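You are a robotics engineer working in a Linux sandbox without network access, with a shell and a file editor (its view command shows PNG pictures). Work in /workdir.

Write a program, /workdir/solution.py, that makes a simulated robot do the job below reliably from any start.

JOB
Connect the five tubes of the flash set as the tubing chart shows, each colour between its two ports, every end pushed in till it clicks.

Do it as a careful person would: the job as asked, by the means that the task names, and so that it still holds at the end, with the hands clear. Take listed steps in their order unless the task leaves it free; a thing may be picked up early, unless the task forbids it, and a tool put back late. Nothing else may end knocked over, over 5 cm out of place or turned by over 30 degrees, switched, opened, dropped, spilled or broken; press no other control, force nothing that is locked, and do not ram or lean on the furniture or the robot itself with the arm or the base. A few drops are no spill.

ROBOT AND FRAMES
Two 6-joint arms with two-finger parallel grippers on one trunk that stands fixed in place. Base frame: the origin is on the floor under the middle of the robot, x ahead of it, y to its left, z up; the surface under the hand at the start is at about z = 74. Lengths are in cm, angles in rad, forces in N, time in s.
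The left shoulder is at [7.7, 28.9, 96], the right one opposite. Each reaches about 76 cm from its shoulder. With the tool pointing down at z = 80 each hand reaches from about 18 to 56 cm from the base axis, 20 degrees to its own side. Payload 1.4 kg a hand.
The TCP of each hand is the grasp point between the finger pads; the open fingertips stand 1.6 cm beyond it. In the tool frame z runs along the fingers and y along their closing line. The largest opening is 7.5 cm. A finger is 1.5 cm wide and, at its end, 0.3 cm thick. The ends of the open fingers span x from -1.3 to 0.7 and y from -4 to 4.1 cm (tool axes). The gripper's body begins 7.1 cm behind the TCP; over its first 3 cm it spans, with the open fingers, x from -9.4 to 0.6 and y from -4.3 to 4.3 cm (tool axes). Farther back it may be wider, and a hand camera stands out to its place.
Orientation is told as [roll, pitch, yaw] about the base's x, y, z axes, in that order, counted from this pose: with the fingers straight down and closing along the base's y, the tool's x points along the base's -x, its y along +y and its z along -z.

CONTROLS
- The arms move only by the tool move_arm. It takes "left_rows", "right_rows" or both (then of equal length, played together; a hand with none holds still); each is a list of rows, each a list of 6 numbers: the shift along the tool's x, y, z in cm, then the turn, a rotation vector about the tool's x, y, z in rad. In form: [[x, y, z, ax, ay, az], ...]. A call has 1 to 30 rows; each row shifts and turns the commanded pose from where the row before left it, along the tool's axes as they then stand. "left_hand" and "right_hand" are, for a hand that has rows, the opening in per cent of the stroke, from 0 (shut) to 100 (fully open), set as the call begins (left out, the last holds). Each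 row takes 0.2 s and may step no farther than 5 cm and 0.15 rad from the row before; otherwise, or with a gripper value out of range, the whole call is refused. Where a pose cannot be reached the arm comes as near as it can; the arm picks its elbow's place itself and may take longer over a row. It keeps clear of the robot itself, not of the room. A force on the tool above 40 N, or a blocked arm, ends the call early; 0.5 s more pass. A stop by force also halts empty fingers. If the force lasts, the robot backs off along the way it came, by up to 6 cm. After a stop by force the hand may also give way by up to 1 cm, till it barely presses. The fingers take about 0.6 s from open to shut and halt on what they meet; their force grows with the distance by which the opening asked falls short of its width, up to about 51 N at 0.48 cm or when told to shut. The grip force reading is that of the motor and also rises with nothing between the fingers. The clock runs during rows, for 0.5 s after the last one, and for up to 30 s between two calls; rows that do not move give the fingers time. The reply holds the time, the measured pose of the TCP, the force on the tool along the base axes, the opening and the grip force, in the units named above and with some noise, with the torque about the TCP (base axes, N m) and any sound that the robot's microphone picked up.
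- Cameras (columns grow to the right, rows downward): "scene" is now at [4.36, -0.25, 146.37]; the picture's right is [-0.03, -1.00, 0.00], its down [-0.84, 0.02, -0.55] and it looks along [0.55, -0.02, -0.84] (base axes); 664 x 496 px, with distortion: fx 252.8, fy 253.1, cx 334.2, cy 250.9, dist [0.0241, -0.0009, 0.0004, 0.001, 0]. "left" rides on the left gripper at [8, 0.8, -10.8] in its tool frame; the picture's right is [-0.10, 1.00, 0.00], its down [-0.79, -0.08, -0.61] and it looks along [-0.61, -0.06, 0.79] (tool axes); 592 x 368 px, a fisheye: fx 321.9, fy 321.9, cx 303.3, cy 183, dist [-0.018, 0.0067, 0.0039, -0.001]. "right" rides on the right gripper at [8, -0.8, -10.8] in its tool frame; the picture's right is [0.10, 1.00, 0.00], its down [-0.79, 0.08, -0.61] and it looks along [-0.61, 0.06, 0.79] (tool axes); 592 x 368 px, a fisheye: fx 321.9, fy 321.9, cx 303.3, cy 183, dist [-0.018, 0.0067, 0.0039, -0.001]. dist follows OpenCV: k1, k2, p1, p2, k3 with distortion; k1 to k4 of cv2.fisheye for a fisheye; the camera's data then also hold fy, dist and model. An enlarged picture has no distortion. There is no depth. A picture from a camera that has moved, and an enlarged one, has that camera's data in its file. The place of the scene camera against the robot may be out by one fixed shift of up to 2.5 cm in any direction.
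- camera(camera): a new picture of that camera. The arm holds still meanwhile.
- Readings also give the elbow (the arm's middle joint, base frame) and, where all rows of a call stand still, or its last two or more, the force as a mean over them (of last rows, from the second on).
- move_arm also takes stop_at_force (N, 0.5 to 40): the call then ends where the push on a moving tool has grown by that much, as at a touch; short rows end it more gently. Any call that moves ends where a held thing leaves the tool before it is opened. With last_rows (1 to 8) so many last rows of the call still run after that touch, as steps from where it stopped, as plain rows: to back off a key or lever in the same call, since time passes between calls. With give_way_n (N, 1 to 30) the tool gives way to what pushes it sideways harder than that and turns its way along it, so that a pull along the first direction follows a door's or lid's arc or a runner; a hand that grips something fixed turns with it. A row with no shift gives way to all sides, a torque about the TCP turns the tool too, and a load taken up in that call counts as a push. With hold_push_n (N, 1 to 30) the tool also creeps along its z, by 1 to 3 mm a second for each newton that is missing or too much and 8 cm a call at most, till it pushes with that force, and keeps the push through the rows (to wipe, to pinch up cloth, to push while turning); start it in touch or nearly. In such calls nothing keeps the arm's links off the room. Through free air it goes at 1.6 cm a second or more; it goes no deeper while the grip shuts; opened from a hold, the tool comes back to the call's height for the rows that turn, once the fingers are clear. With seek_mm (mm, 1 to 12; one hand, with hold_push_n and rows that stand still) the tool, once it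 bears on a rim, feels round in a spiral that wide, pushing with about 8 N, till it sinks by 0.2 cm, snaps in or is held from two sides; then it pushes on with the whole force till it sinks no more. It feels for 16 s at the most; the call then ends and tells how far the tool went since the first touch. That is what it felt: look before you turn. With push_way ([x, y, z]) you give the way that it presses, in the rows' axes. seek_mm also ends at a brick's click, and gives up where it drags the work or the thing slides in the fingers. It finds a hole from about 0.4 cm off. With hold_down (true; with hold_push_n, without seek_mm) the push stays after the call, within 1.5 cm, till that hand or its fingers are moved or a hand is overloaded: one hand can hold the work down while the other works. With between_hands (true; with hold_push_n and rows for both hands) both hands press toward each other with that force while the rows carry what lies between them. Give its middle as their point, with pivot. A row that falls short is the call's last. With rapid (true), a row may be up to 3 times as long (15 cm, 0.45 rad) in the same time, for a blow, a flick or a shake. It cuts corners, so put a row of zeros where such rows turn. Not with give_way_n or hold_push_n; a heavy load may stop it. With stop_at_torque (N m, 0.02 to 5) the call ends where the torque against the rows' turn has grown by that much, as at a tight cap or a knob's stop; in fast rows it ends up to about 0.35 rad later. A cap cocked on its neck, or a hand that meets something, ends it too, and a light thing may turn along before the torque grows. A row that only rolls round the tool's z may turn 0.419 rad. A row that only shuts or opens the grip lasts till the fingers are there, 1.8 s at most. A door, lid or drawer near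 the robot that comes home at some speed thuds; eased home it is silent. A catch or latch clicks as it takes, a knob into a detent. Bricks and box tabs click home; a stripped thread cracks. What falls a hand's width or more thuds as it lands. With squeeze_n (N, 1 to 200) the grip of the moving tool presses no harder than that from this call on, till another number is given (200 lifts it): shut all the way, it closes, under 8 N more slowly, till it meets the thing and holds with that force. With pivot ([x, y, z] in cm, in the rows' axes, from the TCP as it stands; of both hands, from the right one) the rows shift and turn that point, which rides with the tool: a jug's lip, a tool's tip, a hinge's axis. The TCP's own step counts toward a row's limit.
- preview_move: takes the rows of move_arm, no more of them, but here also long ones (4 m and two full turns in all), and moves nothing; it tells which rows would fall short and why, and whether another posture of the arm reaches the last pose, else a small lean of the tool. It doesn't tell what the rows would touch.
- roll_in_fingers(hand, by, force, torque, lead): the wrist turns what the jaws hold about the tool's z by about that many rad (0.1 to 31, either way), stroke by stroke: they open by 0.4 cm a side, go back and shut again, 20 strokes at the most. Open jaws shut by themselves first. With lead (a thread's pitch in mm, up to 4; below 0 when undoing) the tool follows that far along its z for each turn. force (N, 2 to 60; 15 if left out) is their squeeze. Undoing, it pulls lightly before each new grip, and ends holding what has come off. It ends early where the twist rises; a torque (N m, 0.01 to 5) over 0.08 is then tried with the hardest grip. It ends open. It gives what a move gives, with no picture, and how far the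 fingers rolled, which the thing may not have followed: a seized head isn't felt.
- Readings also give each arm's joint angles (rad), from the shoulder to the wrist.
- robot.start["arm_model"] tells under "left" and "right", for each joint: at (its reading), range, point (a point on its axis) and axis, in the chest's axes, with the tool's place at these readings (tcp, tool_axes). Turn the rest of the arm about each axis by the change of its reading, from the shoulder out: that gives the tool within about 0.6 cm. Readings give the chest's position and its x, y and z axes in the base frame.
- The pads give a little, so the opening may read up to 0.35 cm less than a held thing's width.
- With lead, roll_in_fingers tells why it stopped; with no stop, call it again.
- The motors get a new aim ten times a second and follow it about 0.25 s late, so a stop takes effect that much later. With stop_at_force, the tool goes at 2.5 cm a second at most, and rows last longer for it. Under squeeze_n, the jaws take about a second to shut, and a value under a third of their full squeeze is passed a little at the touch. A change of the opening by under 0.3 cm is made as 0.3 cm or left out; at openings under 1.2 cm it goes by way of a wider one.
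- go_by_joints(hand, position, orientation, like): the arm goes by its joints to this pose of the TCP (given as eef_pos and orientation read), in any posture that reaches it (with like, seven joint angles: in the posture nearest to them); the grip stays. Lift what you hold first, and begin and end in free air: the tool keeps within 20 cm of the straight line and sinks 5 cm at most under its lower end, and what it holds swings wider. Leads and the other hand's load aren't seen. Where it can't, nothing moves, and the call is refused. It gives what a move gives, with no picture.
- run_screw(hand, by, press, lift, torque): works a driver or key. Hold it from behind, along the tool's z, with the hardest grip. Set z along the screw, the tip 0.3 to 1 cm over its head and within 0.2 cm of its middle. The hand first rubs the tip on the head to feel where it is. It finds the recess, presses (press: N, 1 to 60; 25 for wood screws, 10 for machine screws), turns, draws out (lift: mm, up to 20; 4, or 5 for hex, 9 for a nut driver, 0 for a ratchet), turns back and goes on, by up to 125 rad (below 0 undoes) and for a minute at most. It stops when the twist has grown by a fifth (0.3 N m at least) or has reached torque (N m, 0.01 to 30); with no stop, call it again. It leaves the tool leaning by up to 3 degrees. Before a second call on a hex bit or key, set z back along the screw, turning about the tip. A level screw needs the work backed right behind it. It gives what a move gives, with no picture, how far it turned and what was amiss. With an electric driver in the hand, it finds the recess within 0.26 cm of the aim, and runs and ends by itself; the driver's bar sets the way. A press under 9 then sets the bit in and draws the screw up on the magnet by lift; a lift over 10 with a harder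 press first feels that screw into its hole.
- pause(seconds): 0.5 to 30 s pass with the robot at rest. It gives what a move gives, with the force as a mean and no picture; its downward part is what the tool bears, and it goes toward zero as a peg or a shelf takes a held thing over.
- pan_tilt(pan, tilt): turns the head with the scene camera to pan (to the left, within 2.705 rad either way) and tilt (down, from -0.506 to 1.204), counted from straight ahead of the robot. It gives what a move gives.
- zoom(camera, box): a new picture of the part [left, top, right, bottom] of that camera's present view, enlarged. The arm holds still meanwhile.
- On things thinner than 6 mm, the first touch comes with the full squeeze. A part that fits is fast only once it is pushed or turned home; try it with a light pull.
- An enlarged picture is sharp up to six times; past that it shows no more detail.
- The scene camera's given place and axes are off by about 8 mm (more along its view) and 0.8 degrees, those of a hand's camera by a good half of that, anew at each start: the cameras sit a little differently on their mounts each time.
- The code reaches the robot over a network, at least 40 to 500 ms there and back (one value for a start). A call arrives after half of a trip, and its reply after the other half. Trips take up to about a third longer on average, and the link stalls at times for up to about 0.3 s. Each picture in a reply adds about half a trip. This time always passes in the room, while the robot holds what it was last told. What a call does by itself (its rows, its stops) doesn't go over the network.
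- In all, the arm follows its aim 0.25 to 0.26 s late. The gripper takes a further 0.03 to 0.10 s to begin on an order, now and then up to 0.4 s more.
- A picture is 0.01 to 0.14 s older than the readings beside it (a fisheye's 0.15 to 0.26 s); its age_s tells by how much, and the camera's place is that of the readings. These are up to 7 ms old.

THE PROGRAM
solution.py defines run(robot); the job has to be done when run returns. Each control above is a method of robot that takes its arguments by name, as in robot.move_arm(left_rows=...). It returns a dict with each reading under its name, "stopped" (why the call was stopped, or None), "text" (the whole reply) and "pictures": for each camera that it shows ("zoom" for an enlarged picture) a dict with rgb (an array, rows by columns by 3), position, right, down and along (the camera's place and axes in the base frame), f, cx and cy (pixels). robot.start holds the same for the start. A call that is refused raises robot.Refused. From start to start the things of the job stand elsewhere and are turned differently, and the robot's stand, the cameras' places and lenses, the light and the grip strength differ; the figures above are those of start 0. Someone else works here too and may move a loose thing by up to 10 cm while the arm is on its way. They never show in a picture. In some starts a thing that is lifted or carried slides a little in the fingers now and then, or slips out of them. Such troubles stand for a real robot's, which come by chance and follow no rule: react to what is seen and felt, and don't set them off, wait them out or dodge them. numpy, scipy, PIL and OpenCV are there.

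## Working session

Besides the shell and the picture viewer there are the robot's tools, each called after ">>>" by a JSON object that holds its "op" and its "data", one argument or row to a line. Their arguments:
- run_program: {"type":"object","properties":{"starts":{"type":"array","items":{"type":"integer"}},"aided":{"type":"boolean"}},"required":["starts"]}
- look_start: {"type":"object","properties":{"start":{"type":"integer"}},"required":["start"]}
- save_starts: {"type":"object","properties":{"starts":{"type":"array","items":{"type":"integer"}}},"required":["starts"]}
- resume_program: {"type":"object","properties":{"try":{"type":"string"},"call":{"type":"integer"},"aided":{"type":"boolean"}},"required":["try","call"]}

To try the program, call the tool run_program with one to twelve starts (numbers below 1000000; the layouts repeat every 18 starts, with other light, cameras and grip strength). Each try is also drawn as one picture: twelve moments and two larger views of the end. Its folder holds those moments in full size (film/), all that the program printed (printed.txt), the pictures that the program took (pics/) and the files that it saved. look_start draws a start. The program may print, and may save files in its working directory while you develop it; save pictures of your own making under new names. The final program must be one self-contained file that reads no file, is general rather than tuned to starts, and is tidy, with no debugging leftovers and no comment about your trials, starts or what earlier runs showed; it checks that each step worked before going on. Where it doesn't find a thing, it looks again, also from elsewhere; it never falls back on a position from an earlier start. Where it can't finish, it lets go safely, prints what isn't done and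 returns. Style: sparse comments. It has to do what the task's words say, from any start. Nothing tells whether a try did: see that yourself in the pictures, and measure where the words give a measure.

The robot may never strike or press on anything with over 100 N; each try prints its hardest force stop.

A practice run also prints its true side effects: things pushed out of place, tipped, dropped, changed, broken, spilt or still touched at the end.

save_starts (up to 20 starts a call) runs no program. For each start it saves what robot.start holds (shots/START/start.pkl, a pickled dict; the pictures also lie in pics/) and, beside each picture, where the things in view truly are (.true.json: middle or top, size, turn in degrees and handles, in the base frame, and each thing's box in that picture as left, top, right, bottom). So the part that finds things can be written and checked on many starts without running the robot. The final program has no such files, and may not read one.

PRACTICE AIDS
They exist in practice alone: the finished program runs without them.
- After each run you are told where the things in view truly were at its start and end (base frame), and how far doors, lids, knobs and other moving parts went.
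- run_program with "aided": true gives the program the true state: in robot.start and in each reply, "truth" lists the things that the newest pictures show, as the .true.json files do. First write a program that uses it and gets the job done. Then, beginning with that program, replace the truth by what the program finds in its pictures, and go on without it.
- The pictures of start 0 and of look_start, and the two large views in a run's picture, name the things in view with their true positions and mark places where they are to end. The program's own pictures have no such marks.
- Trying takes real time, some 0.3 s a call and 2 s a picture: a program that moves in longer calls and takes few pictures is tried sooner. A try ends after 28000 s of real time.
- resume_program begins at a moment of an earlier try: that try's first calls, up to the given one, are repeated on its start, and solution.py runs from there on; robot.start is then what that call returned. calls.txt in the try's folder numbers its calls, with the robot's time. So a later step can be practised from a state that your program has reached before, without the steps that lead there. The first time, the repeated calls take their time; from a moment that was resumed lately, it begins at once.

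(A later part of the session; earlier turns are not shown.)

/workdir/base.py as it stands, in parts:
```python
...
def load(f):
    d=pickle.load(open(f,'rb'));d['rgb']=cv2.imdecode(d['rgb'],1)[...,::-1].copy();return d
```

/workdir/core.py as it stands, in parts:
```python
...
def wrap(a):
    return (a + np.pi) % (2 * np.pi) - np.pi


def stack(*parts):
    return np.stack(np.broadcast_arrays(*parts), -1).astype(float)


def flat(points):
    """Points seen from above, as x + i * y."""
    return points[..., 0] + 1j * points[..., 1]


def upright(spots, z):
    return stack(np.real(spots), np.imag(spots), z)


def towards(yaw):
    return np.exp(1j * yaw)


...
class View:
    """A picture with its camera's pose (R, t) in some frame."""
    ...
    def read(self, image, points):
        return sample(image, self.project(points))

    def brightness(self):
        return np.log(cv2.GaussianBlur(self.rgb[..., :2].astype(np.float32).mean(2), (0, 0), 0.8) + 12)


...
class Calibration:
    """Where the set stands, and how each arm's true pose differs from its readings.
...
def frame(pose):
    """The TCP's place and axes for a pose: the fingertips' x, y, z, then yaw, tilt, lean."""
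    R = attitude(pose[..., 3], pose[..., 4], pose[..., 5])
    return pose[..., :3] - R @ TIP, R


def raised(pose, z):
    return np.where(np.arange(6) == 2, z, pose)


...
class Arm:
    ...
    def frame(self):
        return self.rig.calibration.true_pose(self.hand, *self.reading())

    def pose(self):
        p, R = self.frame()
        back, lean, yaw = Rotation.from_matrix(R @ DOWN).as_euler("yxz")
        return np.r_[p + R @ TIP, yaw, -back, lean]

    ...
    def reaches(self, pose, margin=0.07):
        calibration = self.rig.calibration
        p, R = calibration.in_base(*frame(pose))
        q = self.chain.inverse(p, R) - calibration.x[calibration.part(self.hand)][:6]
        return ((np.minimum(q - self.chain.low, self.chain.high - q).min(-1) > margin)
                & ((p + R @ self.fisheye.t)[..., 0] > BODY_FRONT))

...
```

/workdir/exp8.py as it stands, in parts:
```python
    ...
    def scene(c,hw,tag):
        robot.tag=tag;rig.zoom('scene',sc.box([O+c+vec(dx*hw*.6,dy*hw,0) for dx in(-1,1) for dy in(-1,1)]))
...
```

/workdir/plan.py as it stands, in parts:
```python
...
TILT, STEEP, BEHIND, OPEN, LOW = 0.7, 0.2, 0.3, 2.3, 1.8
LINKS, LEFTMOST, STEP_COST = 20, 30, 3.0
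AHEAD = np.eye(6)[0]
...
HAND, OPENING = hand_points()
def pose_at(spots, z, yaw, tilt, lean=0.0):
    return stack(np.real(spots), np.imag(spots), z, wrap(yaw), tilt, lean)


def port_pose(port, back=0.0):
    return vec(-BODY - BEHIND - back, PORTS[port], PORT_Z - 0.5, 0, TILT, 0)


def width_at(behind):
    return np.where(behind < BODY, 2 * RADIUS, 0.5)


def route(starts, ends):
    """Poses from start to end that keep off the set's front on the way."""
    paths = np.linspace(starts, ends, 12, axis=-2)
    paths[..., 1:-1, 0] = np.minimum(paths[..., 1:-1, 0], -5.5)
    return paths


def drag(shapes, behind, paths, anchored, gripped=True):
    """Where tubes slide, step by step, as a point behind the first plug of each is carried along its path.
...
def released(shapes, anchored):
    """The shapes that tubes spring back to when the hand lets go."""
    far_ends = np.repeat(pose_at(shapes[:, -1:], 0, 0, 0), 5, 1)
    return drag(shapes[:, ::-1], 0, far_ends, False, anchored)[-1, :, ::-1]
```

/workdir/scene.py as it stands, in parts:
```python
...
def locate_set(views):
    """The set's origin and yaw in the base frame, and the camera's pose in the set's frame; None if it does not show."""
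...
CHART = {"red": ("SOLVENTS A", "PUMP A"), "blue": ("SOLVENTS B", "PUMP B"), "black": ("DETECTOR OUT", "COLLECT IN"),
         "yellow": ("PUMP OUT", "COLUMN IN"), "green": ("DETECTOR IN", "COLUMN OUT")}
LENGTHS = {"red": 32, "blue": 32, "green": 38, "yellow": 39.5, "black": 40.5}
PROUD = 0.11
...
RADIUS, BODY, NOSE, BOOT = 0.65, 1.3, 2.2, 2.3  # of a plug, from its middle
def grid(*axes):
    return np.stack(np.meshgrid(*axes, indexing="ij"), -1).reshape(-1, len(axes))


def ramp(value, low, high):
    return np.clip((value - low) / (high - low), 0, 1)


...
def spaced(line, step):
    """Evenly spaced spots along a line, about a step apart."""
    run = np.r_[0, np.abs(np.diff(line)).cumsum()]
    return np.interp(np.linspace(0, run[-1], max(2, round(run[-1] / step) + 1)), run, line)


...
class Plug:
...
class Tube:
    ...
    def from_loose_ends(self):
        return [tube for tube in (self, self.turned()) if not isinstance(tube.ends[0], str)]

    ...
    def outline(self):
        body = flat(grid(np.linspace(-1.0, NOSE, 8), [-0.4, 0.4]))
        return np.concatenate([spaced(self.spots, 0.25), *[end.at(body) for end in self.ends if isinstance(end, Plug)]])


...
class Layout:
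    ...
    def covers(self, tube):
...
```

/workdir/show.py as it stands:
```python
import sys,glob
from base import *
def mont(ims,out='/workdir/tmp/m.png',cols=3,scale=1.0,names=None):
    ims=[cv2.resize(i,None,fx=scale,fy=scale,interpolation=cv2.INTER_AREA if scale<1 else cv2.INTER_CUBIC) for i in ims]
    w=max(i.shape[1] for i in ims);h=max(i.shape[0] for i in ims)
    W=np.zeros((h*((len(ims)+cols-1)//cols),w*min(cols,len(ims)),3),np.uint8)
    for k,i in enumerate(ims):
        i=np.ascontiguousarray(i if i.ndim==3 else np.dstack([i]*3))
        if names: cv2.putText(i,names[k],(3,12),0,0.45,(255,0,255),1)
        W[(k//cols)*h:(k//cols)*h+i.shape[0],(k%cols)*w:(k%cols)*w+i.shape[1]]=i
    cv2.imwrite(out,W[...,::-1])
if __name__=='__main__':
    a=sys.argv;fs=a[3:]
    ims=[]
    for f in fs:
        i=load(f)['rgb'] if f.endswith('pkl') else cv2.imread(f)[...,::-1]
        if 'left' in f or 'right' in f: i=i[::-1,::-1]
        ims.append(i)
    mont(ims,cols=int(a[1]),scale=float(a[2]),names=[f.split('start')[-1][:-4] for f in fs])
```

```bash
cd /workdir; cat >> plan.py <<'E'


@dataclass
class Step:
    """The hand takes a tube so far behind a plug's middle, where it heads towards yaw, and follows the path."""
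    cost: float
    kind: str
    arm: Arm
    colour: str
    port: str
    behind: float
    yaw: float
    path: np.ndarray

    @property
    def attempt(self):
        return self.kind, self.port


class Planner:
    """Knows the room that the hands have, and picks the next step."""

    def __init__(self, arms, edges):
        self.arms, self.edges = arms, edges
        self.layout, self.tries = None, Counter()
        self.random = np.random.default_rng(0)

    def inside(self, spots):
        """How far spots are from the bench's edges."""
        return np.min([spots.real - self.edges[0], spots.imag - self.edges[1], LEFTMOST - spots.imag], 0)

    def room(self, poses, gap):
        """The least distance from the set, the plugs in it and what stands near, as the hand comes down to a pose."""
        p, R = frame(poses)
        x, y, z = np.moveaxis(p[..., None] + R @ (HAND + gap / 2 * OPENING).T, -2, 0)
        beside = np.maximum(y - MODULES[0][0], MODULES[-1][1] - y)
        housing = np.maximum(np.maximum(-x, z - SET_TOP), beside)
        nook = np.minimum(np.minimum(beside, 27 - y), np.maximum(10 - x, 16 - y))
        apart = np.minimum(housing, np.maximum(2.5 - x, nook) + 2 * (z > 12))
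        over = np.minimum(x + 4.5, 0)**2 + np.maximum(z - PORT_Z, 0)**2
        for port in self.layout.filled:
            apart = np.minimum(apart, np.sqrt(over + (y - PORTS[port])**2) - 0.9)
        return apart.min(-1)

    def fits(self, arm, poses, gap):
        return arm.reaches(poses) & arm.reaches(raised(poses, CLEAR), 0.04) & (self.room(poses, gap) > 0.35)

    def lifted(self, arm, paths, heights=(4.5, 6.5, 9)):
        """Each path at the lowest height that the hand can follow it at, and whether there is one."""
        paths, left = paths.copy(), np.abs(paths[:, -1, 3] - paths[:, 0, 3]) < 2.2
        found = np.zeros(len(paths), bool)
        for z in heights:
            if left.any():
                paths[left, :, 2] = z
                inner = paths[left, 1:-1]
                found[left] = (arm.reaches(inner, 0.03) & (self.room(inner, 1.4) > 0.5)).all(1)
                left &= ~found
        return paths, found

    def serving(self, port):
        """The arms that can push a plug into this port, each with a small cost for how far it has to stretch."""
        return [(arm, 0.02 * abs(PORTS[port] - arm.side * 30 + arm.rig.calibration.x[1])) for arm in self.arms
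                if arm.reaches(port_pose(port, -1.2)) and arm.reaches(raised(port_pose(port), CLEAR), 0.04)]

    def seatings(self):
        """Pushes on plugs that are in their ports but not home."""
        for colour, ports in CHART.items():
            for port in ports:
                out = self.layout.filled.get(port, 0)
                if out > PROUD and self.tries["seat", port] < 3:
                    for arm, stretch in self.serving(port):
                        cost = stretch + (-50 if out > 0.35 else 500)
                        yield Step(cost, "seat", arm, colour, port, BEHIND, 0, port_pose(port, out)[None])

    def urgency(self, tube, unfinished):
        """A tube waits for those that lie on it. One that is begun or near the edge goes first, then one
        that will lie on few others."""
        left, right = [PORTS[port] for port in CHART[tube.colour]]
        below = sum((np.abs(other.spots.imag - (left + right) / 2) < (left - right) / 2 + 1).any()
                    for other in unfinished if other is not tube)
        above = {colour for _, colour in tube.covers} & {other.colour for other in unfinished}
        at_edge = ramp(self.inside(tube.spots[[0, -1]]).min(), 3.5, 1.5)
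        at_front = tube.spots.real.max() > -2.5
        return (12 if tube.anchored else 2 * at_front - 2 * below) + 25 * at_edge - 30 * len(above)

    def choose(self):
        unfinished = [tube for tube in self.layout.tubes if tube.from_loose_ends()]
        best = min(self.seatings(), key=lambda step: step.cost, default=None)
        for tube in sorted(unfinished, key=lambda tube: -self.urgency(tube, unfinished)):
            urgency = self.urgency(tube, unfinished)
            step = Options(self, tube).best(best.cost + urgency if best else np.inf)
            if step:
                print(f" {tube.colour[:3]}:{step.kind[:4]} {step.cost:.1f}-{urgency:.0f}", end="")  # DBG
                step.cost -= urgency
                best = step
        if best:
            self.tries[best.attempt] += 1
        return best


class End:
    """A tube as seen from a loose end, with the port for that end first."""

    def __init__(self, tube, ports):
        self.tube, self.ports, self.plug = tube, ports, tube.ends[0]
        self.length = np.abs(np.diff(tube.spots)).sum()
        self.shape = self.spots(np.linspace(0, self.length, LINKS + 1))

    def spots(self, behind):
        return np.interp(behind, np.linspace(0, self.length, len(self.tube.spots)), self.tube.spots)

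    def holds(self, on_plug, reach):
        """Places to take the tube by: how far behind the plug's middle, the spots, and the headings there."""
        behind = np.arange(BOOT + 1, min(reach, self.length - (11 if self.tube.anchored else 3)))
        spots, yaws = self.spots(behind), np.angle(self.spots(behind - 0.8) - self.spots(behind + 0.8))
        if not self.plug:
            return behind, spots, yaws
        on_plug = np.array(on_plug, float)
        return np.r_[on_plug, behind], np.r_[self.plug.at(-on_plug), spots], np.r_[0 * on_plug + self.plug.yaw, yaws]


class Options:
    """Weighs what can be done with one tube, by its own cost and by how it leaves the tube lying."""

    def __init__(self, planner, tube):
        self.planner, self.colour, self.anchored = planner, tube.colour, tube.anchored
        others = [other.outline() for other in planner.layout.tubes if other is not tube]
        self.others = cKDTree(upright(np.concatenate([[99], *others]), 0))
        self.covers = np.array([spot for spot, _ in tube.covers], complex)
        self.ends = []
        for side in tube.from_loose_ends():
            left = side.ends[1] == CHART[self.colour][1] if self.anchored else side.spots[0].imag > side.spots[-1].imag
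            self.ends.append(End(side, CHART[self.colour][::1 if left else -1]))

    def taken(self, spots, within=0.45):
        """How surely each spot lies on another tube."""
        return ramp(self.others.query(upright(spots, 0))[0], within, 0.15)

    def crowding(self, spots, yaws, behind, within=0.45):
        """The cost of other tubes under the fingers or between them."""
        lengthwise, sideways = grid(np.linspace(-0.8, 0.8, 5), [0.1, 0.5, 0.9]).T
        half, ways = width_at(behind)[..., None] / 2, towards(yaws)[:, None]
        strips = [side * 1j * (half + sideways) for side in (-1, 1)] + [0.25j * (sideways - 0.5)]
        return sum(15 * self.taken(spots[:, None] + ways * (lengthwise + strip), within).mean(1) for strip in strips)

    def snagging(self, shapes, behind, starts, ends):
        """The cost of lifting a tube that lies on this one with its plug, or of doubling back round one."""
        on_it = np.abs(shapes[..., None] - self.covers).min(1) < 2.5
        out, back = starts[:, None] - self.covers, np.reshape(ends, (-1, 1)) - self.covers
        lifting = ramp(np.abs(out), 3.6, 2.4) * (np.reshape(behind, (-1, 1)) < BODY)
        return (on_it * (12 * lifting + 8 * ramp(np.cos(np.angle(back * out.conj())), 0.2, -0.6))).sum(1)

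    def hazard(self, course):
        """The cost of coming near the bench's edges, of jamming at the set, and of sharp bends."""
        doubt = 0.05 + 0.1 * (self.covers.real < -11).any()
        inside = self.planner.inside(course) - np.minimum(doubt * np.abs(course - course[0]), 2.5)
        short = np.maximum(np.r_[4.5, np.full(LINKS - 1, 2), 4.5] - inside, 0).max(2)
        jam = np.clip(course.real + 1, 0, None) * (np.abs(course.imag - PORT_Y[[0, -1]].mean()) < 32.5)
        bend = np.abs(np.diff(np.unwrap(np.angle(np.diff(course))))).max((0, 2))
        return 0.4 * (short.max(0)**2 + short[-1]**2) + 1.2 * jam.max((0, 2)) + 20 * ramp(bend, 0.6, 1.0)

    @staticmethod
    def turn_left(shapes, ports, anchored):
        """How far the first plug has to be turned to point at its port, with the tube in a plain arc."""
        angles = np.unwrap(np.angle(np.diff(shapes)))
        if anchored:
            return np.abs(angles[:, -1] - angles[:, 0] - np.pi * np.sign(PORTS[ports[0]] - PORTS[ports[1]]))
        return np.abs(wrap(angles[:, 0] + np.pi))

    def sequel(self, shapes, ports):
        """The cost of what becomes of the rest of the tube as its first end is connected."""
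        starts = pose_at(shapes[:, 0], 0, np.angle(shapes[:, 0] - shapes[:, 1]), TILT)
        home = np.broadcast_to(port_pose(ports[0], -BEHIND), (len(shapes), 1, 6))
        course = drag(shapes, 0, np.hstack([route(starts, home[:, 0] - 4 * AHEAD), home - 2 * AHEAD, home]), False)
        return self.hazard(course) + self.outlook(course[-1, :, ::-1], ports[::-1], True)

    def outlook(self, shapes, ports, anchored):
        """The likely cost of finishing the tube from these shapes, if their first end is connected next."""
        spots, yaws = shapes[:, 0], np.angle(shapes[:, 0] - shapes[:, 1])
        turn = self.turn_left(shapes, ports, anchored)
        trouble = (0.7 * self.crowding(spots, yaws, np.array(BEHIND), 1.0)
                   + self.snagging(shapes, BEHIND, spots, complex(-5, PORTS[ports[0]])))
        later = (STEP_COST * (2 - anchored) + 1 + 0.08 * np.abs(spots - complex(-10, PORTS[ports[0]]))
                 + 0.6 * turn + 0.2 * np.minimum(trouble, 12))
        near = pose_at(spots[:, None] + vec(0.6, 0, 0), 0, yaws[:, None] + vec(0, -0.22, 0.22), TILT)
        fits = np.max([0 * turn, *[self.planner.fits(arm, near, OPEN).mean(1) for arm, _ in self.planner.serving(ports[0])]], 0)
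        cost = trouble + 6 * (1 - fits) + 20 * ramp(turn, 1.9, 2.3)
        worth = cost < later
        if worth.any() and not anchored:
            cost[worth] += self.sequel(shapes[worth], ports)
        return np.minimum(cost, later)

    def aftermath(self, end, behind, paths):
        """The cost of dragging the tube along each path and leaving it there."""
        shapes = np.tile(end.shape, (len(paths), 1))
        course = drag(shapes, behind, paths, self.anchored)
        course[-1] = released(course[-1], self.anchored)
        outlook = self.outlook(course[-1], end.ports, self.anchored)
        if not self.anchored:
            outlook = np.minimum(outlook, self.outlook(course[-1, :, ::-1], end.ports[::-1], False))
        return self.hazard(course) + self.snagging(shapes, behind, flat(paths[:, 0]), flat(paths[:, -1])) + outlook

    def connections(self, end):
        if not end.plug:
            return
        port, shape = end.ports[0], end.shape[None]
        behind, spots, yaws = end.holds((0, BEHIND, 0.7), 0)
        costs = (self.crowding(spots, yaws, behind) + 0.6 * np.abs(behind - BEHIND)**0.5 + 3 * (1 - end.plug.score)
                 + self.snagging(shape, behind, spots, complex(-5, PORTS[port]))
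                 + 20 * ramp(self.turn_left(shape, end.ports, self.anchored), 2.2, 2.8)
                 + (0 if self.anchored else self.sequel(shape, end.ports)))
        starts = pose_at(spots, 0, yaws, TILT)
        for arm, stretch in self.planner.serving(port):
            paths, found = self.planner.lifted(arm, route(starts, port_pose(port, 4)))
            for k in np.flatnonzero(found & self.planner.fits(arm, starts, OPEN)):
                yield Step(costs[k] + stretch, "connect", arm, self.colour, port, behind[k], yaws[k], paths[k])

    def grasps(self, arm, end, count):
        """A random draw of ways to take the tube steeply from above, the good ones more often."""
        behind, spots, yaws = end.holds((-0.4, BEHIND, 0.8), end.length / 2 + 8 * self.anchored)
        costs = self.crowding(spots, yaws, behind) + 0.6 * (behind > BODY) + 9 * (self.planner.inside(spots) < 1.3)
        k, flip, leaning = grid(range(len(behind)), [0, 1], [0, 1]).astype(int).T
        hand_yaws = yaws[k] + np.pi * flip
        poses = pose_at(spots[k], 0, hand_yaws, STEEP, -0.2 * leaning * np.sign(np.sin(hand_yaws)))
        fits = np.where(behind[k] < BODY, *[self.planner.fits(arm, poses, gap) for gap in (OPEN, 1.5)])
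        fits[1::2] &= ~fits[::2]
        costs = costs[k] + 0.4 * leaning
        odds = fits * np.exp(-costs / 3) / (1 + 0.5 * np.maximum(behind[k], 0)**0.7)
        draw = self.planner.random.choice(len(k), count, p=odds / odds.sum()) if fits.any() else []
        return costs[draw], behind[k][draw], yaws[k][draw], poses[draw]

    def moves(self, end):
        """The best of many random moves: short ones any way, and long ones towards the ports."""
        random = self.planner.random
        for arm in self.planner.arms:
            costs, behind, yaws, starts = self.grasps(arm, end, 500)
            spots, n = flat(starts), len(starts)
            short = spots + random.uniform(2.5, 13, n) * towards(random.uniform(-np.pi, np.pi, n))
            goal = PORTS[end.ports[0]] + random.normal(0, 10, n)
            long = random.uniform(-14, -6, n) + 1j * (goal + random.uniform(-1, 1, n).clip(0) * (spots.imag - goal))
            spots = np.where(random.random(n) < 0.6, short, long)
            ends = pose_at(spots, 0, starts[:, 3] + random.normal(0, 0.7, n), STEEP)
            keep = np.flatnonzero((self.planner.inside(spots) > 3) & (spots.real < -3))
            keep = keep[self.planner.fits(arm, ends[keep], OPEN)] if len(keep) else keep
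            if not len(keep):
                continue
            paths, found = self.planner.lifted(arm, route(starts[keep], ends[keep]))
            low, clear = self.planner.lifted(arm, paths, [LOW])
            track = np.linspace(flat(paths[:, 0]), flat(paths[:, -1]), 40).T
            clear &= ~self.taken(track, 1.6)[:, 4:].any(1)
            paths[clear] = low[clear]
            keep, paths = keep[found | clear], paths[found | clear]
            if len(keep):
                effort = 0.03 * np.abs(spots - flat(starts)) + 0.4 * np.abs(ends - starts)[:, 3]
                costs = STEP_COST + (costs + effort)[keep] + self.aftermath(end, behind[keep], paths)
                k = costs.argmin()
                yield Step(costs[k], "move", arm, self.colour, end.ports[0], behind[keep][k], yaws[keep][k], paths[k])

    def rakes(self, end):
        """Strokes of the shut fingers that draw the tube away from the set's front."""
        behind, spots, yaws = end.holds((), end.length / 2 + 8 * self.anchored)
        k, side, stop = grid(np.flatnonzero(spots.real > -3.2), [-1, 1], [-3, -4.5, -6]).T
        k = k.astype(int)
        starts = stack(np.minimum(spots.real[k] + 1.1, -0.45), spots.imag[k], 0, side * np.pi / 2, 0.1, -side * 0.4)
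        paths = np.linspace(starts, np.c_[stop, starts[:, 1:]], 6, axis=1)
        for arm in self.planner.arms if len(k) else []:
            fits = ((self.planner.room(paths, 0) > 0.1) & arm.reaches(paths)).all(1) & arm.reaches(raised(starts, CLEAR))
            fits &= stop < starts[:, 0] - 2
            if fits.any():
                i, strokes = k[fits], paths[fits]
                dragged = strokes - (strokes[:, :1] - pose_at(spots[i, None], 0, 0, 0)) * AHEAD
                costs = (STEP_COST + 1.5 + 3 * np.maximum(spots.real[i] + 1.5, 0) + self.aftermath(end, behind[i], dragged)
                         + 4 * self.taken(flat(dragged), 0.8).mean(1))
                j = costs.argmin()
                yield Step(costs[j], "rake", arm, self.colour, end.ports[0], behind[i][j], yaws[i][j], strokes[j])

    def hauls(self, end):
        """Lifts an end that hangs over the edge till it is clear, and lays it down along the bench."""
        random, unseen = self.planner.random, max(LENGTHS[self.colour] - end.length, 0)
        for arm in self.planner.arms:
            costs, behind, yaws, starts = self.grasps(arm, end, 300)
            n, free = len(starts), behind + unseen
            if not n:
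                continue
            headings = random.choice([-1, 1], n) * random.uniform(1.2, 1.6, n)
            tops = random.uniform(-11, -6, n) + 1j * (starts[:, 1] + random.normal(0, 6, n))
            tops = pose_at(tops, np.minimum(0.8 * free + 3, 22), starts[:, 3] + wrap(headings - yaws), STEEP)
            ends = pose_at(flat(tops) - np.minimum(free / 2, 9) * towards(headings), LOW, tops[:, 3], STEEP)
            paths = np.concatenate([np.linspace(raised(starts, LOW), raised(starts, 0.7 * tops[:, 2:3]), 3, axis=1),
                                    np.linspace(raised(starts, 0.7 * tops[:, 2:3]), tops, 6, axis=1)[:, 1:],
                                    np.linspace(tops, ends, 6, axis=1)[:, 1:]], 1)
            fits = (arm.reaches(paths, 0.03) & (self.planner.room(paths, 1.5) > 0.35)).all(1)
            fits &= self.planner.fits(arm, ends, OPEN) & (np.abs(tops - starts)[:, 3] < 2.2)
            if self.anchored:
                boot = upright(end.shape[-1] - BOOT, PORT_Z)
                fits &= np.linalg.norm(paths[..., :3] - boot, axis=-1).max(1) < end.length - behind - BOOT - 2
            if fits.any():
                course = drag(np.tile(end.shape, (fits.sum(), 1)), behind[fits], paths[fits], self.anchored)
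                course[:, :, 0] = flat(ends[fits]) + free[fits] * towards(headings[fits])
                short = np.maximum(4.5 - self.planner.inside(course[-1][:, [0, -1]]), 0).sum(1)
                costs = (costs + 0.4 * behind)[fits] + short**2 + np.maximum(course[-1].real.max(1) + 3, 0)
                k = costs.argmin()
                yield Step(costs[k], "move", arm, self.colour, end.ports[0], behind[fits][k], yaws[fits][k], paths[fits][k])

    def best(self, limit):
        """The cheapest step that costs less than the limit; what was tried before costs more."""
        hanging = [end for end in self.ends if not end.plug and self.planner.inside(end.shape[0]) < 1.5]
        offers = [(0, self.connections), (STEP_COST, self.moves), (STEP_COST + 1.5, self.rakes)]
        best = None
        for least, offer, ends in [(0, self.hauls, hanging)] + [(*offer, self.ends) for offer in offers]:
            for end in ends:
                for step in offer(end) if least < limit and not (hanging and best) else []:
                    step.cost += 1.5 * self.planner.tries[step.attempt]
                    if step.cost < limit:
                        best, limit = step, step.cost
        return best
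E
cat > sim.py <<'E'
"""closed loop of the planner on the rod model: sim.py layouts..."""
import sys,pickle,time,json,glob,io,contextlib
from plan import *
from show import mont
np.set_printoptions(precision=2,suppress=True,linewidth=200)
COL=dict(red=(255,0,0),blue=(0,90,255),green=(0,170,0),yellow=(255,220,0),black=(0,0,0))
def px(P): P=np.atleast_1d(P);return np.c_[(32-P.imag)*4.7,(3-P.real)*4.7].round().astype(np.int32)
class L: pass
def res(P,n=LINKS+1):
    s=np.r_[0,np.abs(np.diff(P)).cumsum()];return np.interp(np.linspace(0,s[-1],n),s,P)
def crossings(A,B):
    a,b,c,d=A[:-1,None],A[1:,None],B[None,:-1],B[None,1:]
    cr=lambda u,v:(u.conj()*v).imag
    den=cr(b-a,d-c)+1e-12;t=cr(c-a,d-c)/den;u=cr(c-a,b-a)/den
    k=(t>=0)&(t<1)&(u>=0)&(u<1);return (a+t*(b-a))[k]
class World:
    def __init__(s,start,rng):
        s.rng=rng;s.S,s.cross,s.st,s.origin=pickle.load(open('tmp/layouts.pkl','rb'))[start]
        s.ports={c:[None,None] for c in s.S}
    def layout(s):
        l=L();l.filled={p:0.0 for v in s.ports.values() for p in v if p};l.tubes=[]
        for c,P in s.S.items():
            ends=[s.ports[c][0] or Plug(P[0],np.angle(P[0]-P[1]),0.9),s.ports[c][1] or Plug(P[-1],np.angle(P[-1]-P[-2]),0.9)]
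            l.tubes.append(Tube(c,spaced(P,0.5),ends,[(p,top) for p,top,low in s.cross if low==c]))
        return l
    def follow(s,c,course):
        for P in course:
            new=[x for x in s.cross if c not in x[1:]]
            for o,B in s.S.items():
                if o==c: continue
                old=[x for x in s.cross if set(x[1:])=={c,o}]
                for p in crossings(P,B):
                    m=min(old,key=lambda x:abs(x[0]-p),default=None)
                    new.append((p,*m[1:]) if m and abs(m[0]-p)<4 else (p,c,o))
            s.cross=new
        s.S[c]=course[-1]
    def do(s,st):
        c=st.colour;P=s.S[c];g=flat(st.path[0]);anch=any(s.ports[c])
        at=lambda P:np.interp(max(st.behind,0),np.r_[0,np.abs(np.diff(P)).cumsum()],P)
        if (s.ports[c][0] or abs(at(P[::-1])-g)<abs(at(P)-g)) and not s.ports[c][1]: P=P[::-1];s.ports[c]=s.ports[c][::-1]
        path=st.path.copy()
        if st.kind=='rake': path[:,0]+=at(P).real-path[0,0]
        if st.kind=='connect': path=np.vstack([path,port_pose(st.port,2),port_pose(st.port)])
        path=np.array([np.interp(np.linspace(0,len(path)-1,40),np.arange(len(path)),w) for w in path.T]).T
        C=drag(P[None],max(st.behind,0),path[None],anch)
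        if st.kind!='connect': C[-1]=released(C[-1],anch)
        C=C[:,0]
        if not anch:
            ang=np.unwrap(np.angle(np.diff(C[-1])))+ndimage.gaussian_filter1d(s.rng.normal(0,0.2,LINKS),3)*ramp(np.arange(LINKS),1,6)*min(1,abs(C[-1,-1]-C[0,-1])/8+0.3)
            C[-1]=C[-1,0]+np.r_[0,(np.abs(np.diff(C[-1]))*towards(ang)).cumsum()]
        inset=(C.imag<3.2)&(C.imag>-61.8);C=np.where(inset,np.minimum(C.real,-0.7)+1j*C.imag,C)
        s.follow(c,C)
        if st.kind=='connect': s.ports[c][0]=st.port
        return C
    def draw(s,st=None):
        im=np.full((115,530,3),170,np.uint8);cv2.rectangle(im,tuple(px(3+3.2j)[0]),tuple(px(0-61.8j)[0]),(230,230,230),-1);cv2.polylines(im,[px(np.array([-18.8+32j,-18.8-74.2j,3-74.2j]))],False,(90,60,30),1)
        for c,P in s.S.items():
            cv2.polylines(im,[px(P)],False,COL[c],1,cv2.LINE_AA)
            for a,b in(P[:2],P[:-3:-1]): u=(a-b)/abs(a-b);cv2.polylines(im,[px(np.array([a+1.3*u,a-1.3*u]))],False,COL[c],4)
        for p,top,low in s.cross: cv2.circle(im,tuple(px(p)[0]),2,COL[top],-1)
        if st: cv2.polylines(im,[px(flat(st.path))],False,(255,0,255),1,cv2.LINE_AA);cv2.circle(im,tuple(px(flat(st.path[0]))[0]),4,(255,0,255),1)
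        return im
def play(start,seed=0,verbose=False):
    w=World(start,np.random.default_rng(seed))
    class R: start=w.st
    rig=Rig(R);rig.calibration=Calibration({a.hand:a.chain for a in rig.arms},w.origin,0.0)
    pl=Planner(rig.arms,(-18.8,-74.2));pl.random=np.random.default_rng(seed);ims=[];names=[];log=[];t0=time.time();worst=9
    for n in range(40):
        pl.layout=w.layout()
        if len(pl.layout.filled)==10: break
        with contextlib.redirect_stdout(io.StringIO()) as f: st=pl.choose()
        if st is None: log.append('NONE');break
        ims.append(w.draw(st));names.append(f"{start} {st.arm.hand[0]} {st.kind[:4]} b{st.behind:.0f} z{st.path[3,2]:.0f}{f.getvalue()[-45:]}")
        C=w.do(st);m=pl.inside(C[1:,[0,-1]]).min();worst=min(worst,m);u=pl.urgency
        log.append(f"{st.colour[:2] if st.colour!='black' else 'k'}{dict(connect='C',move='m',rake='r')[st.kind]}"+(f"!{m:.1f}" if m<2.5 else ''))
    ims.append(w.draw());names.append('end')
    print(start,n,f"{time.time()-t0:.0f}s",f"{worst:.1f}",' '.join(log),flush=True)
    return ims,names
if __name__=='__main__':
    I=[];Nn=[]
    for a in sys.argv[1:]:
        i,n=play(*map(int,a.split(':')));I+=i;Nn+=n
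    if len(I)<70: mont(I,cols=3,names=Nn)
E
python - <<'E'
import pickle,json,glob
d=pickle.load(open('/workdir/tmp/sv.pkl','rb'));print(type(d),list(d.keys()) if hasattr(d,'keys') else len(d))
t=json.load(open(glob.glob('/workdir/shots/11/pics/*scene.true.json')[0]))
for x in t['things']: print(x['name'],x['centre'],x.get('yaw'),x.get('size'),x.get('corners'))
E
```

```text
<class 'list'> 9
red tube [43.2, 18.3, 74.3] None None [[46.9, 4.9, 74.6], [39.6, 31.8, 74.6], [39.6, 31.8, 74.6], [46.9, 4.9, 74.6]]
red tube end [39.0, 33.8, 74.6] -165.0 [1.3, 1.5, 4.5] None
red tube end [47.4, 2.9, 74.6] -165.0 [1.3, 1.5, 4.5] None
blue tube [35.8, -30.9, 74.3] None None [[36.2, -17.0, 74.6], [36.2, -17.0, 74.6], [35.4, -44.7, 74.6], [35.4, -44.7, 74.6]]
blue tube end [36.3, -14.9, 74.6] 178.0 [1.3, 1.5, 4.5] None
blue tube end [35.4, -46.9, 74.6] 179.0 [1.3, 1.5, 4.5] None
yellow tube [43.0, -27.9, 74.4] None None [[45.7, -45.3, 74.6], [40.2, -10.5, 74.7], [40.2, -10.5, 74.7], [45.7, -45.3, 74.6]]
yellow tube end [39.9, -8.4, 74.7] -85.0 [1.3, 1.5, 4.5] None
yellow tube end [46.0, -47.4, 74.6] 164.0 [1.3, 1.5, 4.5] None
green tube [33.3, 12.7, 74.3] None None [[33.8, 29.5, 74.6], [33.8, 29.5, 74.6], [32.9, -4.1, 74.6], [32.9, -4.1, 74.6]]
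green tube end [33.8, 31.6, 74.6] 179.0 [1.3, 1.5, 4.5] None
green tube end [32.8, -6.2, 74.6] 178.0 [1.3, 1.5, 4.5] None
black tube [42.2, -13.9, 74.4] None None [[45.7, -31.4, 74.7], [41.3, 4.1, 74.6], [41.3, 4.1, 74.6], [45.7, -31.4, 74.7]]
black tube end [41.3, 6.3, 74.6] 167.0 [1.3, 1.5, 4.5] None
black tube end [46.5, -33.4, 74.7] -70.0 [1.3, 1.5, 4.5] None
```

```bash
cd /workdir; cat > t32.py <<'E'
from sim import *
sv=pickle.load(open('tmp/sv.pkl','rb'));print(type(sv[0]),len(sv[0]),[type(x) for x in sv[0]])
out={}
for n in range(18):
    st=pickle.load(open(f'shots/{n}/start.pkl','rb'));t=json.load(open(glob.glob(f'shots/{n}/pics/*scene.true.json')[0]))['things']
    f=locate_set([View(st['pictures']['scene'])])
    c={k:[x for x in t if x['name'].startswith(k)] for k in CHART}
    print(n,None if f is None else (f[0],round(f[1],3)),{k[:3]:[x['centre'][:2] for x in v[1:]] for k,v in c.items()} if n in(0,1,9,10) else [x['name'] for x in t if 'tube' not in x['name']])
E
python t32.py
```

```text
<class 'tuple'> 2 [<class 'list'>, <class 'dict'>]
0 None {'red': [[44.2, 26.8], [46.0, -5.2]], 'blu': [[35.6, -9.5], [34.9, -41.5]], 'bla': [[41.6, 15.9], [44.0, -24.0]], 'yel': [[38.0, -3.6], [49.5, -40.4]], 'gre': [[37.7, 44.4], [46.7, 7.8]]}
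1 None {'red': [[48.1, 46.3], [42.6, 14.7]], 'blu': [[42.1, 1.4], [40.7, -30.5]], 'bla': [[46.6, 22.4], [50.5, -17.8]], 'yel': [[51.6, 14.9], [46.9, -24.1]], 'gre': [[48.2, 37.2], [52.3, -0.4]]}
2 None []
3 None []
4 None []
5 None ['mug']
6 None []
7 None []
8 None ['mug']
9 None {'red': [[45.2, 39.2], [45.1, 7.1]], 'blu': [[33.3, -13.6], [44.0, -43.8]], 'bla': [[41.4, 13.7], [40.6, -26.7]], 'yel': [[40.0, -2.5], [33.2, -41.3]], 'gre': [[34.8, 44.6], [35.9, 6.8]]}
10 None {'red': [[39.8, 26.7], [38.3, -5.3]], 'blu': [[34.2, -17.2], [43.5, -46.7]], 'bla': [[42.0, 13.8], [42.7, -26.7]], 'yel': [[39.0, -11.8], [39.0, -51.2]], 'gre': [[43.8, 38.2], [47.2, 0.5]]}
11 None []
12 None []
13 None ['mug']
14 None []
15 None []
16 None []
17 None ['mug']
```

```bash
cd /workdir; cat > t32.py <<'E'
from sim import *
from scipy.interpolate import CubicSpline
out={}
for n in range(18):
    st=pickle.load(open(f'shots/{n}/start.pkl','rb'));t=json.load(open(glob.glob(f'shots/{n}/pics/*scene.true.json')[0]))['things']
    v=View(st['pictures']['scene']);ys=np.arange(5,55,0.25)
    # origin from the modules' dark bands
    best=(-9,0,0);B=v.brightness()
    for x in np.arange(45,58,0.25):
        P=EDGE_POINTS[np.abs(EDGE_POINTS[:,2]-PORT_Z)<1];ring=stack(0,PORT_Y,PORT_Z)
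        for y in ys:
            o=vec(x,y,74);a=np.nanmean(v.read(B,(ring+o)[None]));b=np.nanmean(v.read(B,np.array([ring+o+vec(0,s,0) for s in(-2,2)])))
            if b-a>best[0]: best=(b-a,x,y)
    origin=vec(48.5 if best[1]<51 else 53.5,best[2],74)
    S={}
    for k in CHART:
        tube=[x for x in t if x['name']==k+' tube'][0];ends=[complex(*x['centre'][:2]) for x in t if x['name']==k+' tube end']
        c=[complex(*p[:2]) for p in tube['corners'][:2 if tube['corners'][0]!=tube['corners'][1] else 3:1 if tube['corners'][0]!=tube['corners'][1] else 2]]
        pts=np.array(sorted(ends+c+[complex(*tube['centre'][:2])],key=lambda p:-p.imag))-complex(*origin[:2])
        s=np.r_[0,np.abs(np.diff(pts)).cumsum()];S[k]=res(CubicSpline(s,pts)(np.linspace(0,s[-1],200)))
    rank=dict(zip(['red','blue','black','yellow','green'],range(5)))
    cross=[(p,a,b) for a in S for b in S if rank[a]>rank[b] for p in crossings(S[a],S[b])]
    st={k:v for k,v in st.items()};out[n]=(S,cross,st,origin)
    print(n,best,[round(np.abs(np.diff(P)).sum(),1) for P in S.values()],len(cross))
pickle.dump(out,open('tmp/layouts.pkl','wb'))
mont([World(n,None).draw() for n in range(18)],cols=3,names=[str(n) for n in range(18)])
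E
python t32.py
```

```text
0 (np.float32(0.36339617), np.float64(49.0), np.float64(27.75)) [np.float64(32.1), np.float64(32.0), np.float64(40.2), np.float64(39.0), np.float64(37.7)] 2
1 (np.float32(0.28326893), np.float64(54.5), np.float64(40.5)) [np.float64(32.1), np.float64(31.9), np.float64(40.4), np.float64(39.3), np.float64(37.8)] 2
2 (np.float32(0.61301994), np.float64(47.75), np.float64(27.5)) [np.float64(32.1), np.float64(31.8), np.float64(40.5), np.float64(39.5), np.float64(37.8)] 1
3 (np.float32(0.51759005), np.float64(50.75), np.float64(23.75)) [np.float64(32.0), np.float64(32.0), np.float64(40.4), np.float64(39.5), np.float64(37.9)] 0
4 (np.float32(0.30621386), np.float64(50.5), np.float64(20.0)) [np.float64(32.0), np.float64(32.0), np.float64(40.4), np.float64(39.4), np.float64(37.8)] 0
5 (np.float32(0.5626192), np.float64(49.75), np.float64(35.5)) [np.float64(32.0), np.float64(31.9), np.float64(40.5), np.float64(39.4), np.float64(37.9)] 0
6 (np.float32(0.4413228), np.float64(49.25), np.float64(31.5)) [np.float64(32.1), np.float64(32.0), np.float64(40.5), np.float64(39.4), np.float64(37.8)] 1
7 (np.float32(0.28386497), np.float64(56.5), np.float64(35.0)) [np.float64(32.1), np.float64(31.9), np.float64(40.4), np.float64(39.4), np.float64(37.9)] 1
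8 (np.float32(0.50948715), np.float64(49.75), np.float64(23.5)) [np.float64(32.1), np.float64(32.0), np.float64(40.4), np.float64(39.4), np.float64(37.8)] 2
9 (np.float32(0.4824934), np.float64(46.25), np.float64(27.0)) [np.float64(32.1), np.float64(32.0), np.float64(40.4), np.float64(39.4), np.float64(37.8)] 1
10 (np.float32(0.5332198), np.float64(47.5), np.float64(16.5)) [np.float64(32.0), np.float64(31.6), np.float64(40.5), np.float64(39.4), np.float64(37.9)] 1
11 (np.float32(0.40794992), np.float64(50.75), np.float64(36.5)) [np.float64(32.0), np.float64(32.0), np.float64(40.3), np.float64(39.5), np.float64(37.8)] 0
12 (np.float32(0.5600591), np.float64(49.5), np.float64(32.75)) [np.float64(31.8), np.float64(31.9), np.float64(40.3), np.float64(39.2), np.float64(37.9)] 3
13 (np.float32(0.49796295), np.float64(48.0), np.float64(36.0)) [np.float64(32.1), np.float64(32.0), np.float64(40.5), np.float64(39.5), np.float64(37.8)] 0
14 (np.float32(0.27511883), np.float64(52.75), np.float64(31.75)) [np.float64(32.1), np.float64(32.0), np.float64(40.3), np.float64(39.3), np.float64(37.8)] 1
15 (np.float32(0.38609695), np.float64(49.25), np.float64(35.0)) [np.float64(32.0), np.float64(31.9), np.float64(40.5), np.float64(39.5), np.float64(37.8)] 3
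16 (np.float32(0.35800314), np.float64(51.75), np.float64(16.5)) [np.float64(32.1), np.float64(31.9), np.float64(40.5), np.float64(39.4), np.float64(37.9)] 0
17 (np.float32(0.43258095), np.float64(53.5), np.float64(32.75)) [np.float64(32.0), np.float64(32.0), np.float64(40.4), np.float64(39.5), np.float64(37.9)] 0
```

View /workdir/tmp/m.png

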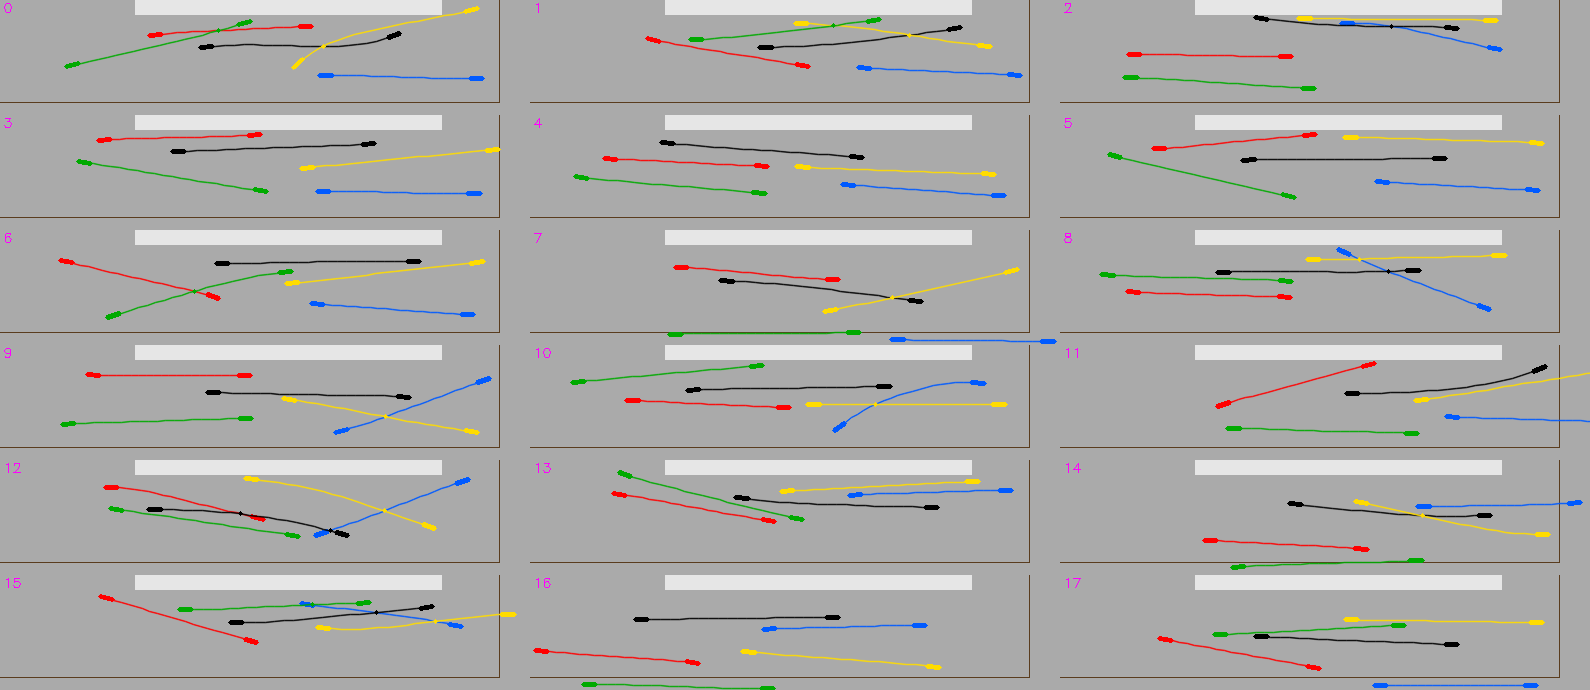

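```bash
cd /workdir; python - <<'E'
s=open('t32.py').read()
s=s.replace("for x in np.arange(45,58,0.25):","E=np.array([x['centre'] for x in t if 'tube end' in x['name']]);X0=53.5 if E[:,0].max()>51 else 48.5;ys=ys[(ys<E[:,1].min()+72.2)&(ys>E[:,1].min()+62)]\n    for x in X0+np.arange(-3,3,0.25):").replace("48.5 if best[1]<51 else 53.5","X0").replace("print(n,best,[round(np.abs(np.diff(P)).sum(),1) for P in S.values()],len(cross))","print(n,origin[:2],end=' ')")
open('t32.py','w').write(s)
E
python t32.py; echo; export OMP_NUM_THREADS=1 OPENBLAS_NUM_THREADS=1; python sim.py 0 1 2
```

```text
0 [48.5  27.75] 1 [53.5 40.5] 2 [48.5 33. ] 3 [48.5  23.25] 4 [48.5 20. ] 5 [48.5 35.5] 6 [48.5 31.5] 7 [48.5 29. ] 8 [48.5  24.25] 9 [48.5 27. ] 10 [48.5 16.5] 11 [48.5 23.5] 12 [48.5  32.75] 13 [48.5 36. ] 14 [48.5  21.25] 15 [48.5 31. ] 16 [48.5  30.25] 17 [48.5 35.5] 
0 19 19s 4.8 yem yeC yeC km kC km km km kC grm grC grC rem reC reC blm blm blC blC
1 17 13s 3.9 reC reC blm blC blC grm grm grC grC yem yeC yem yeC km km kC kC
2 17 31s 3.2 reC reC grm grC grC km blm blC blC km kC km kC yem yer yeC yeC
```

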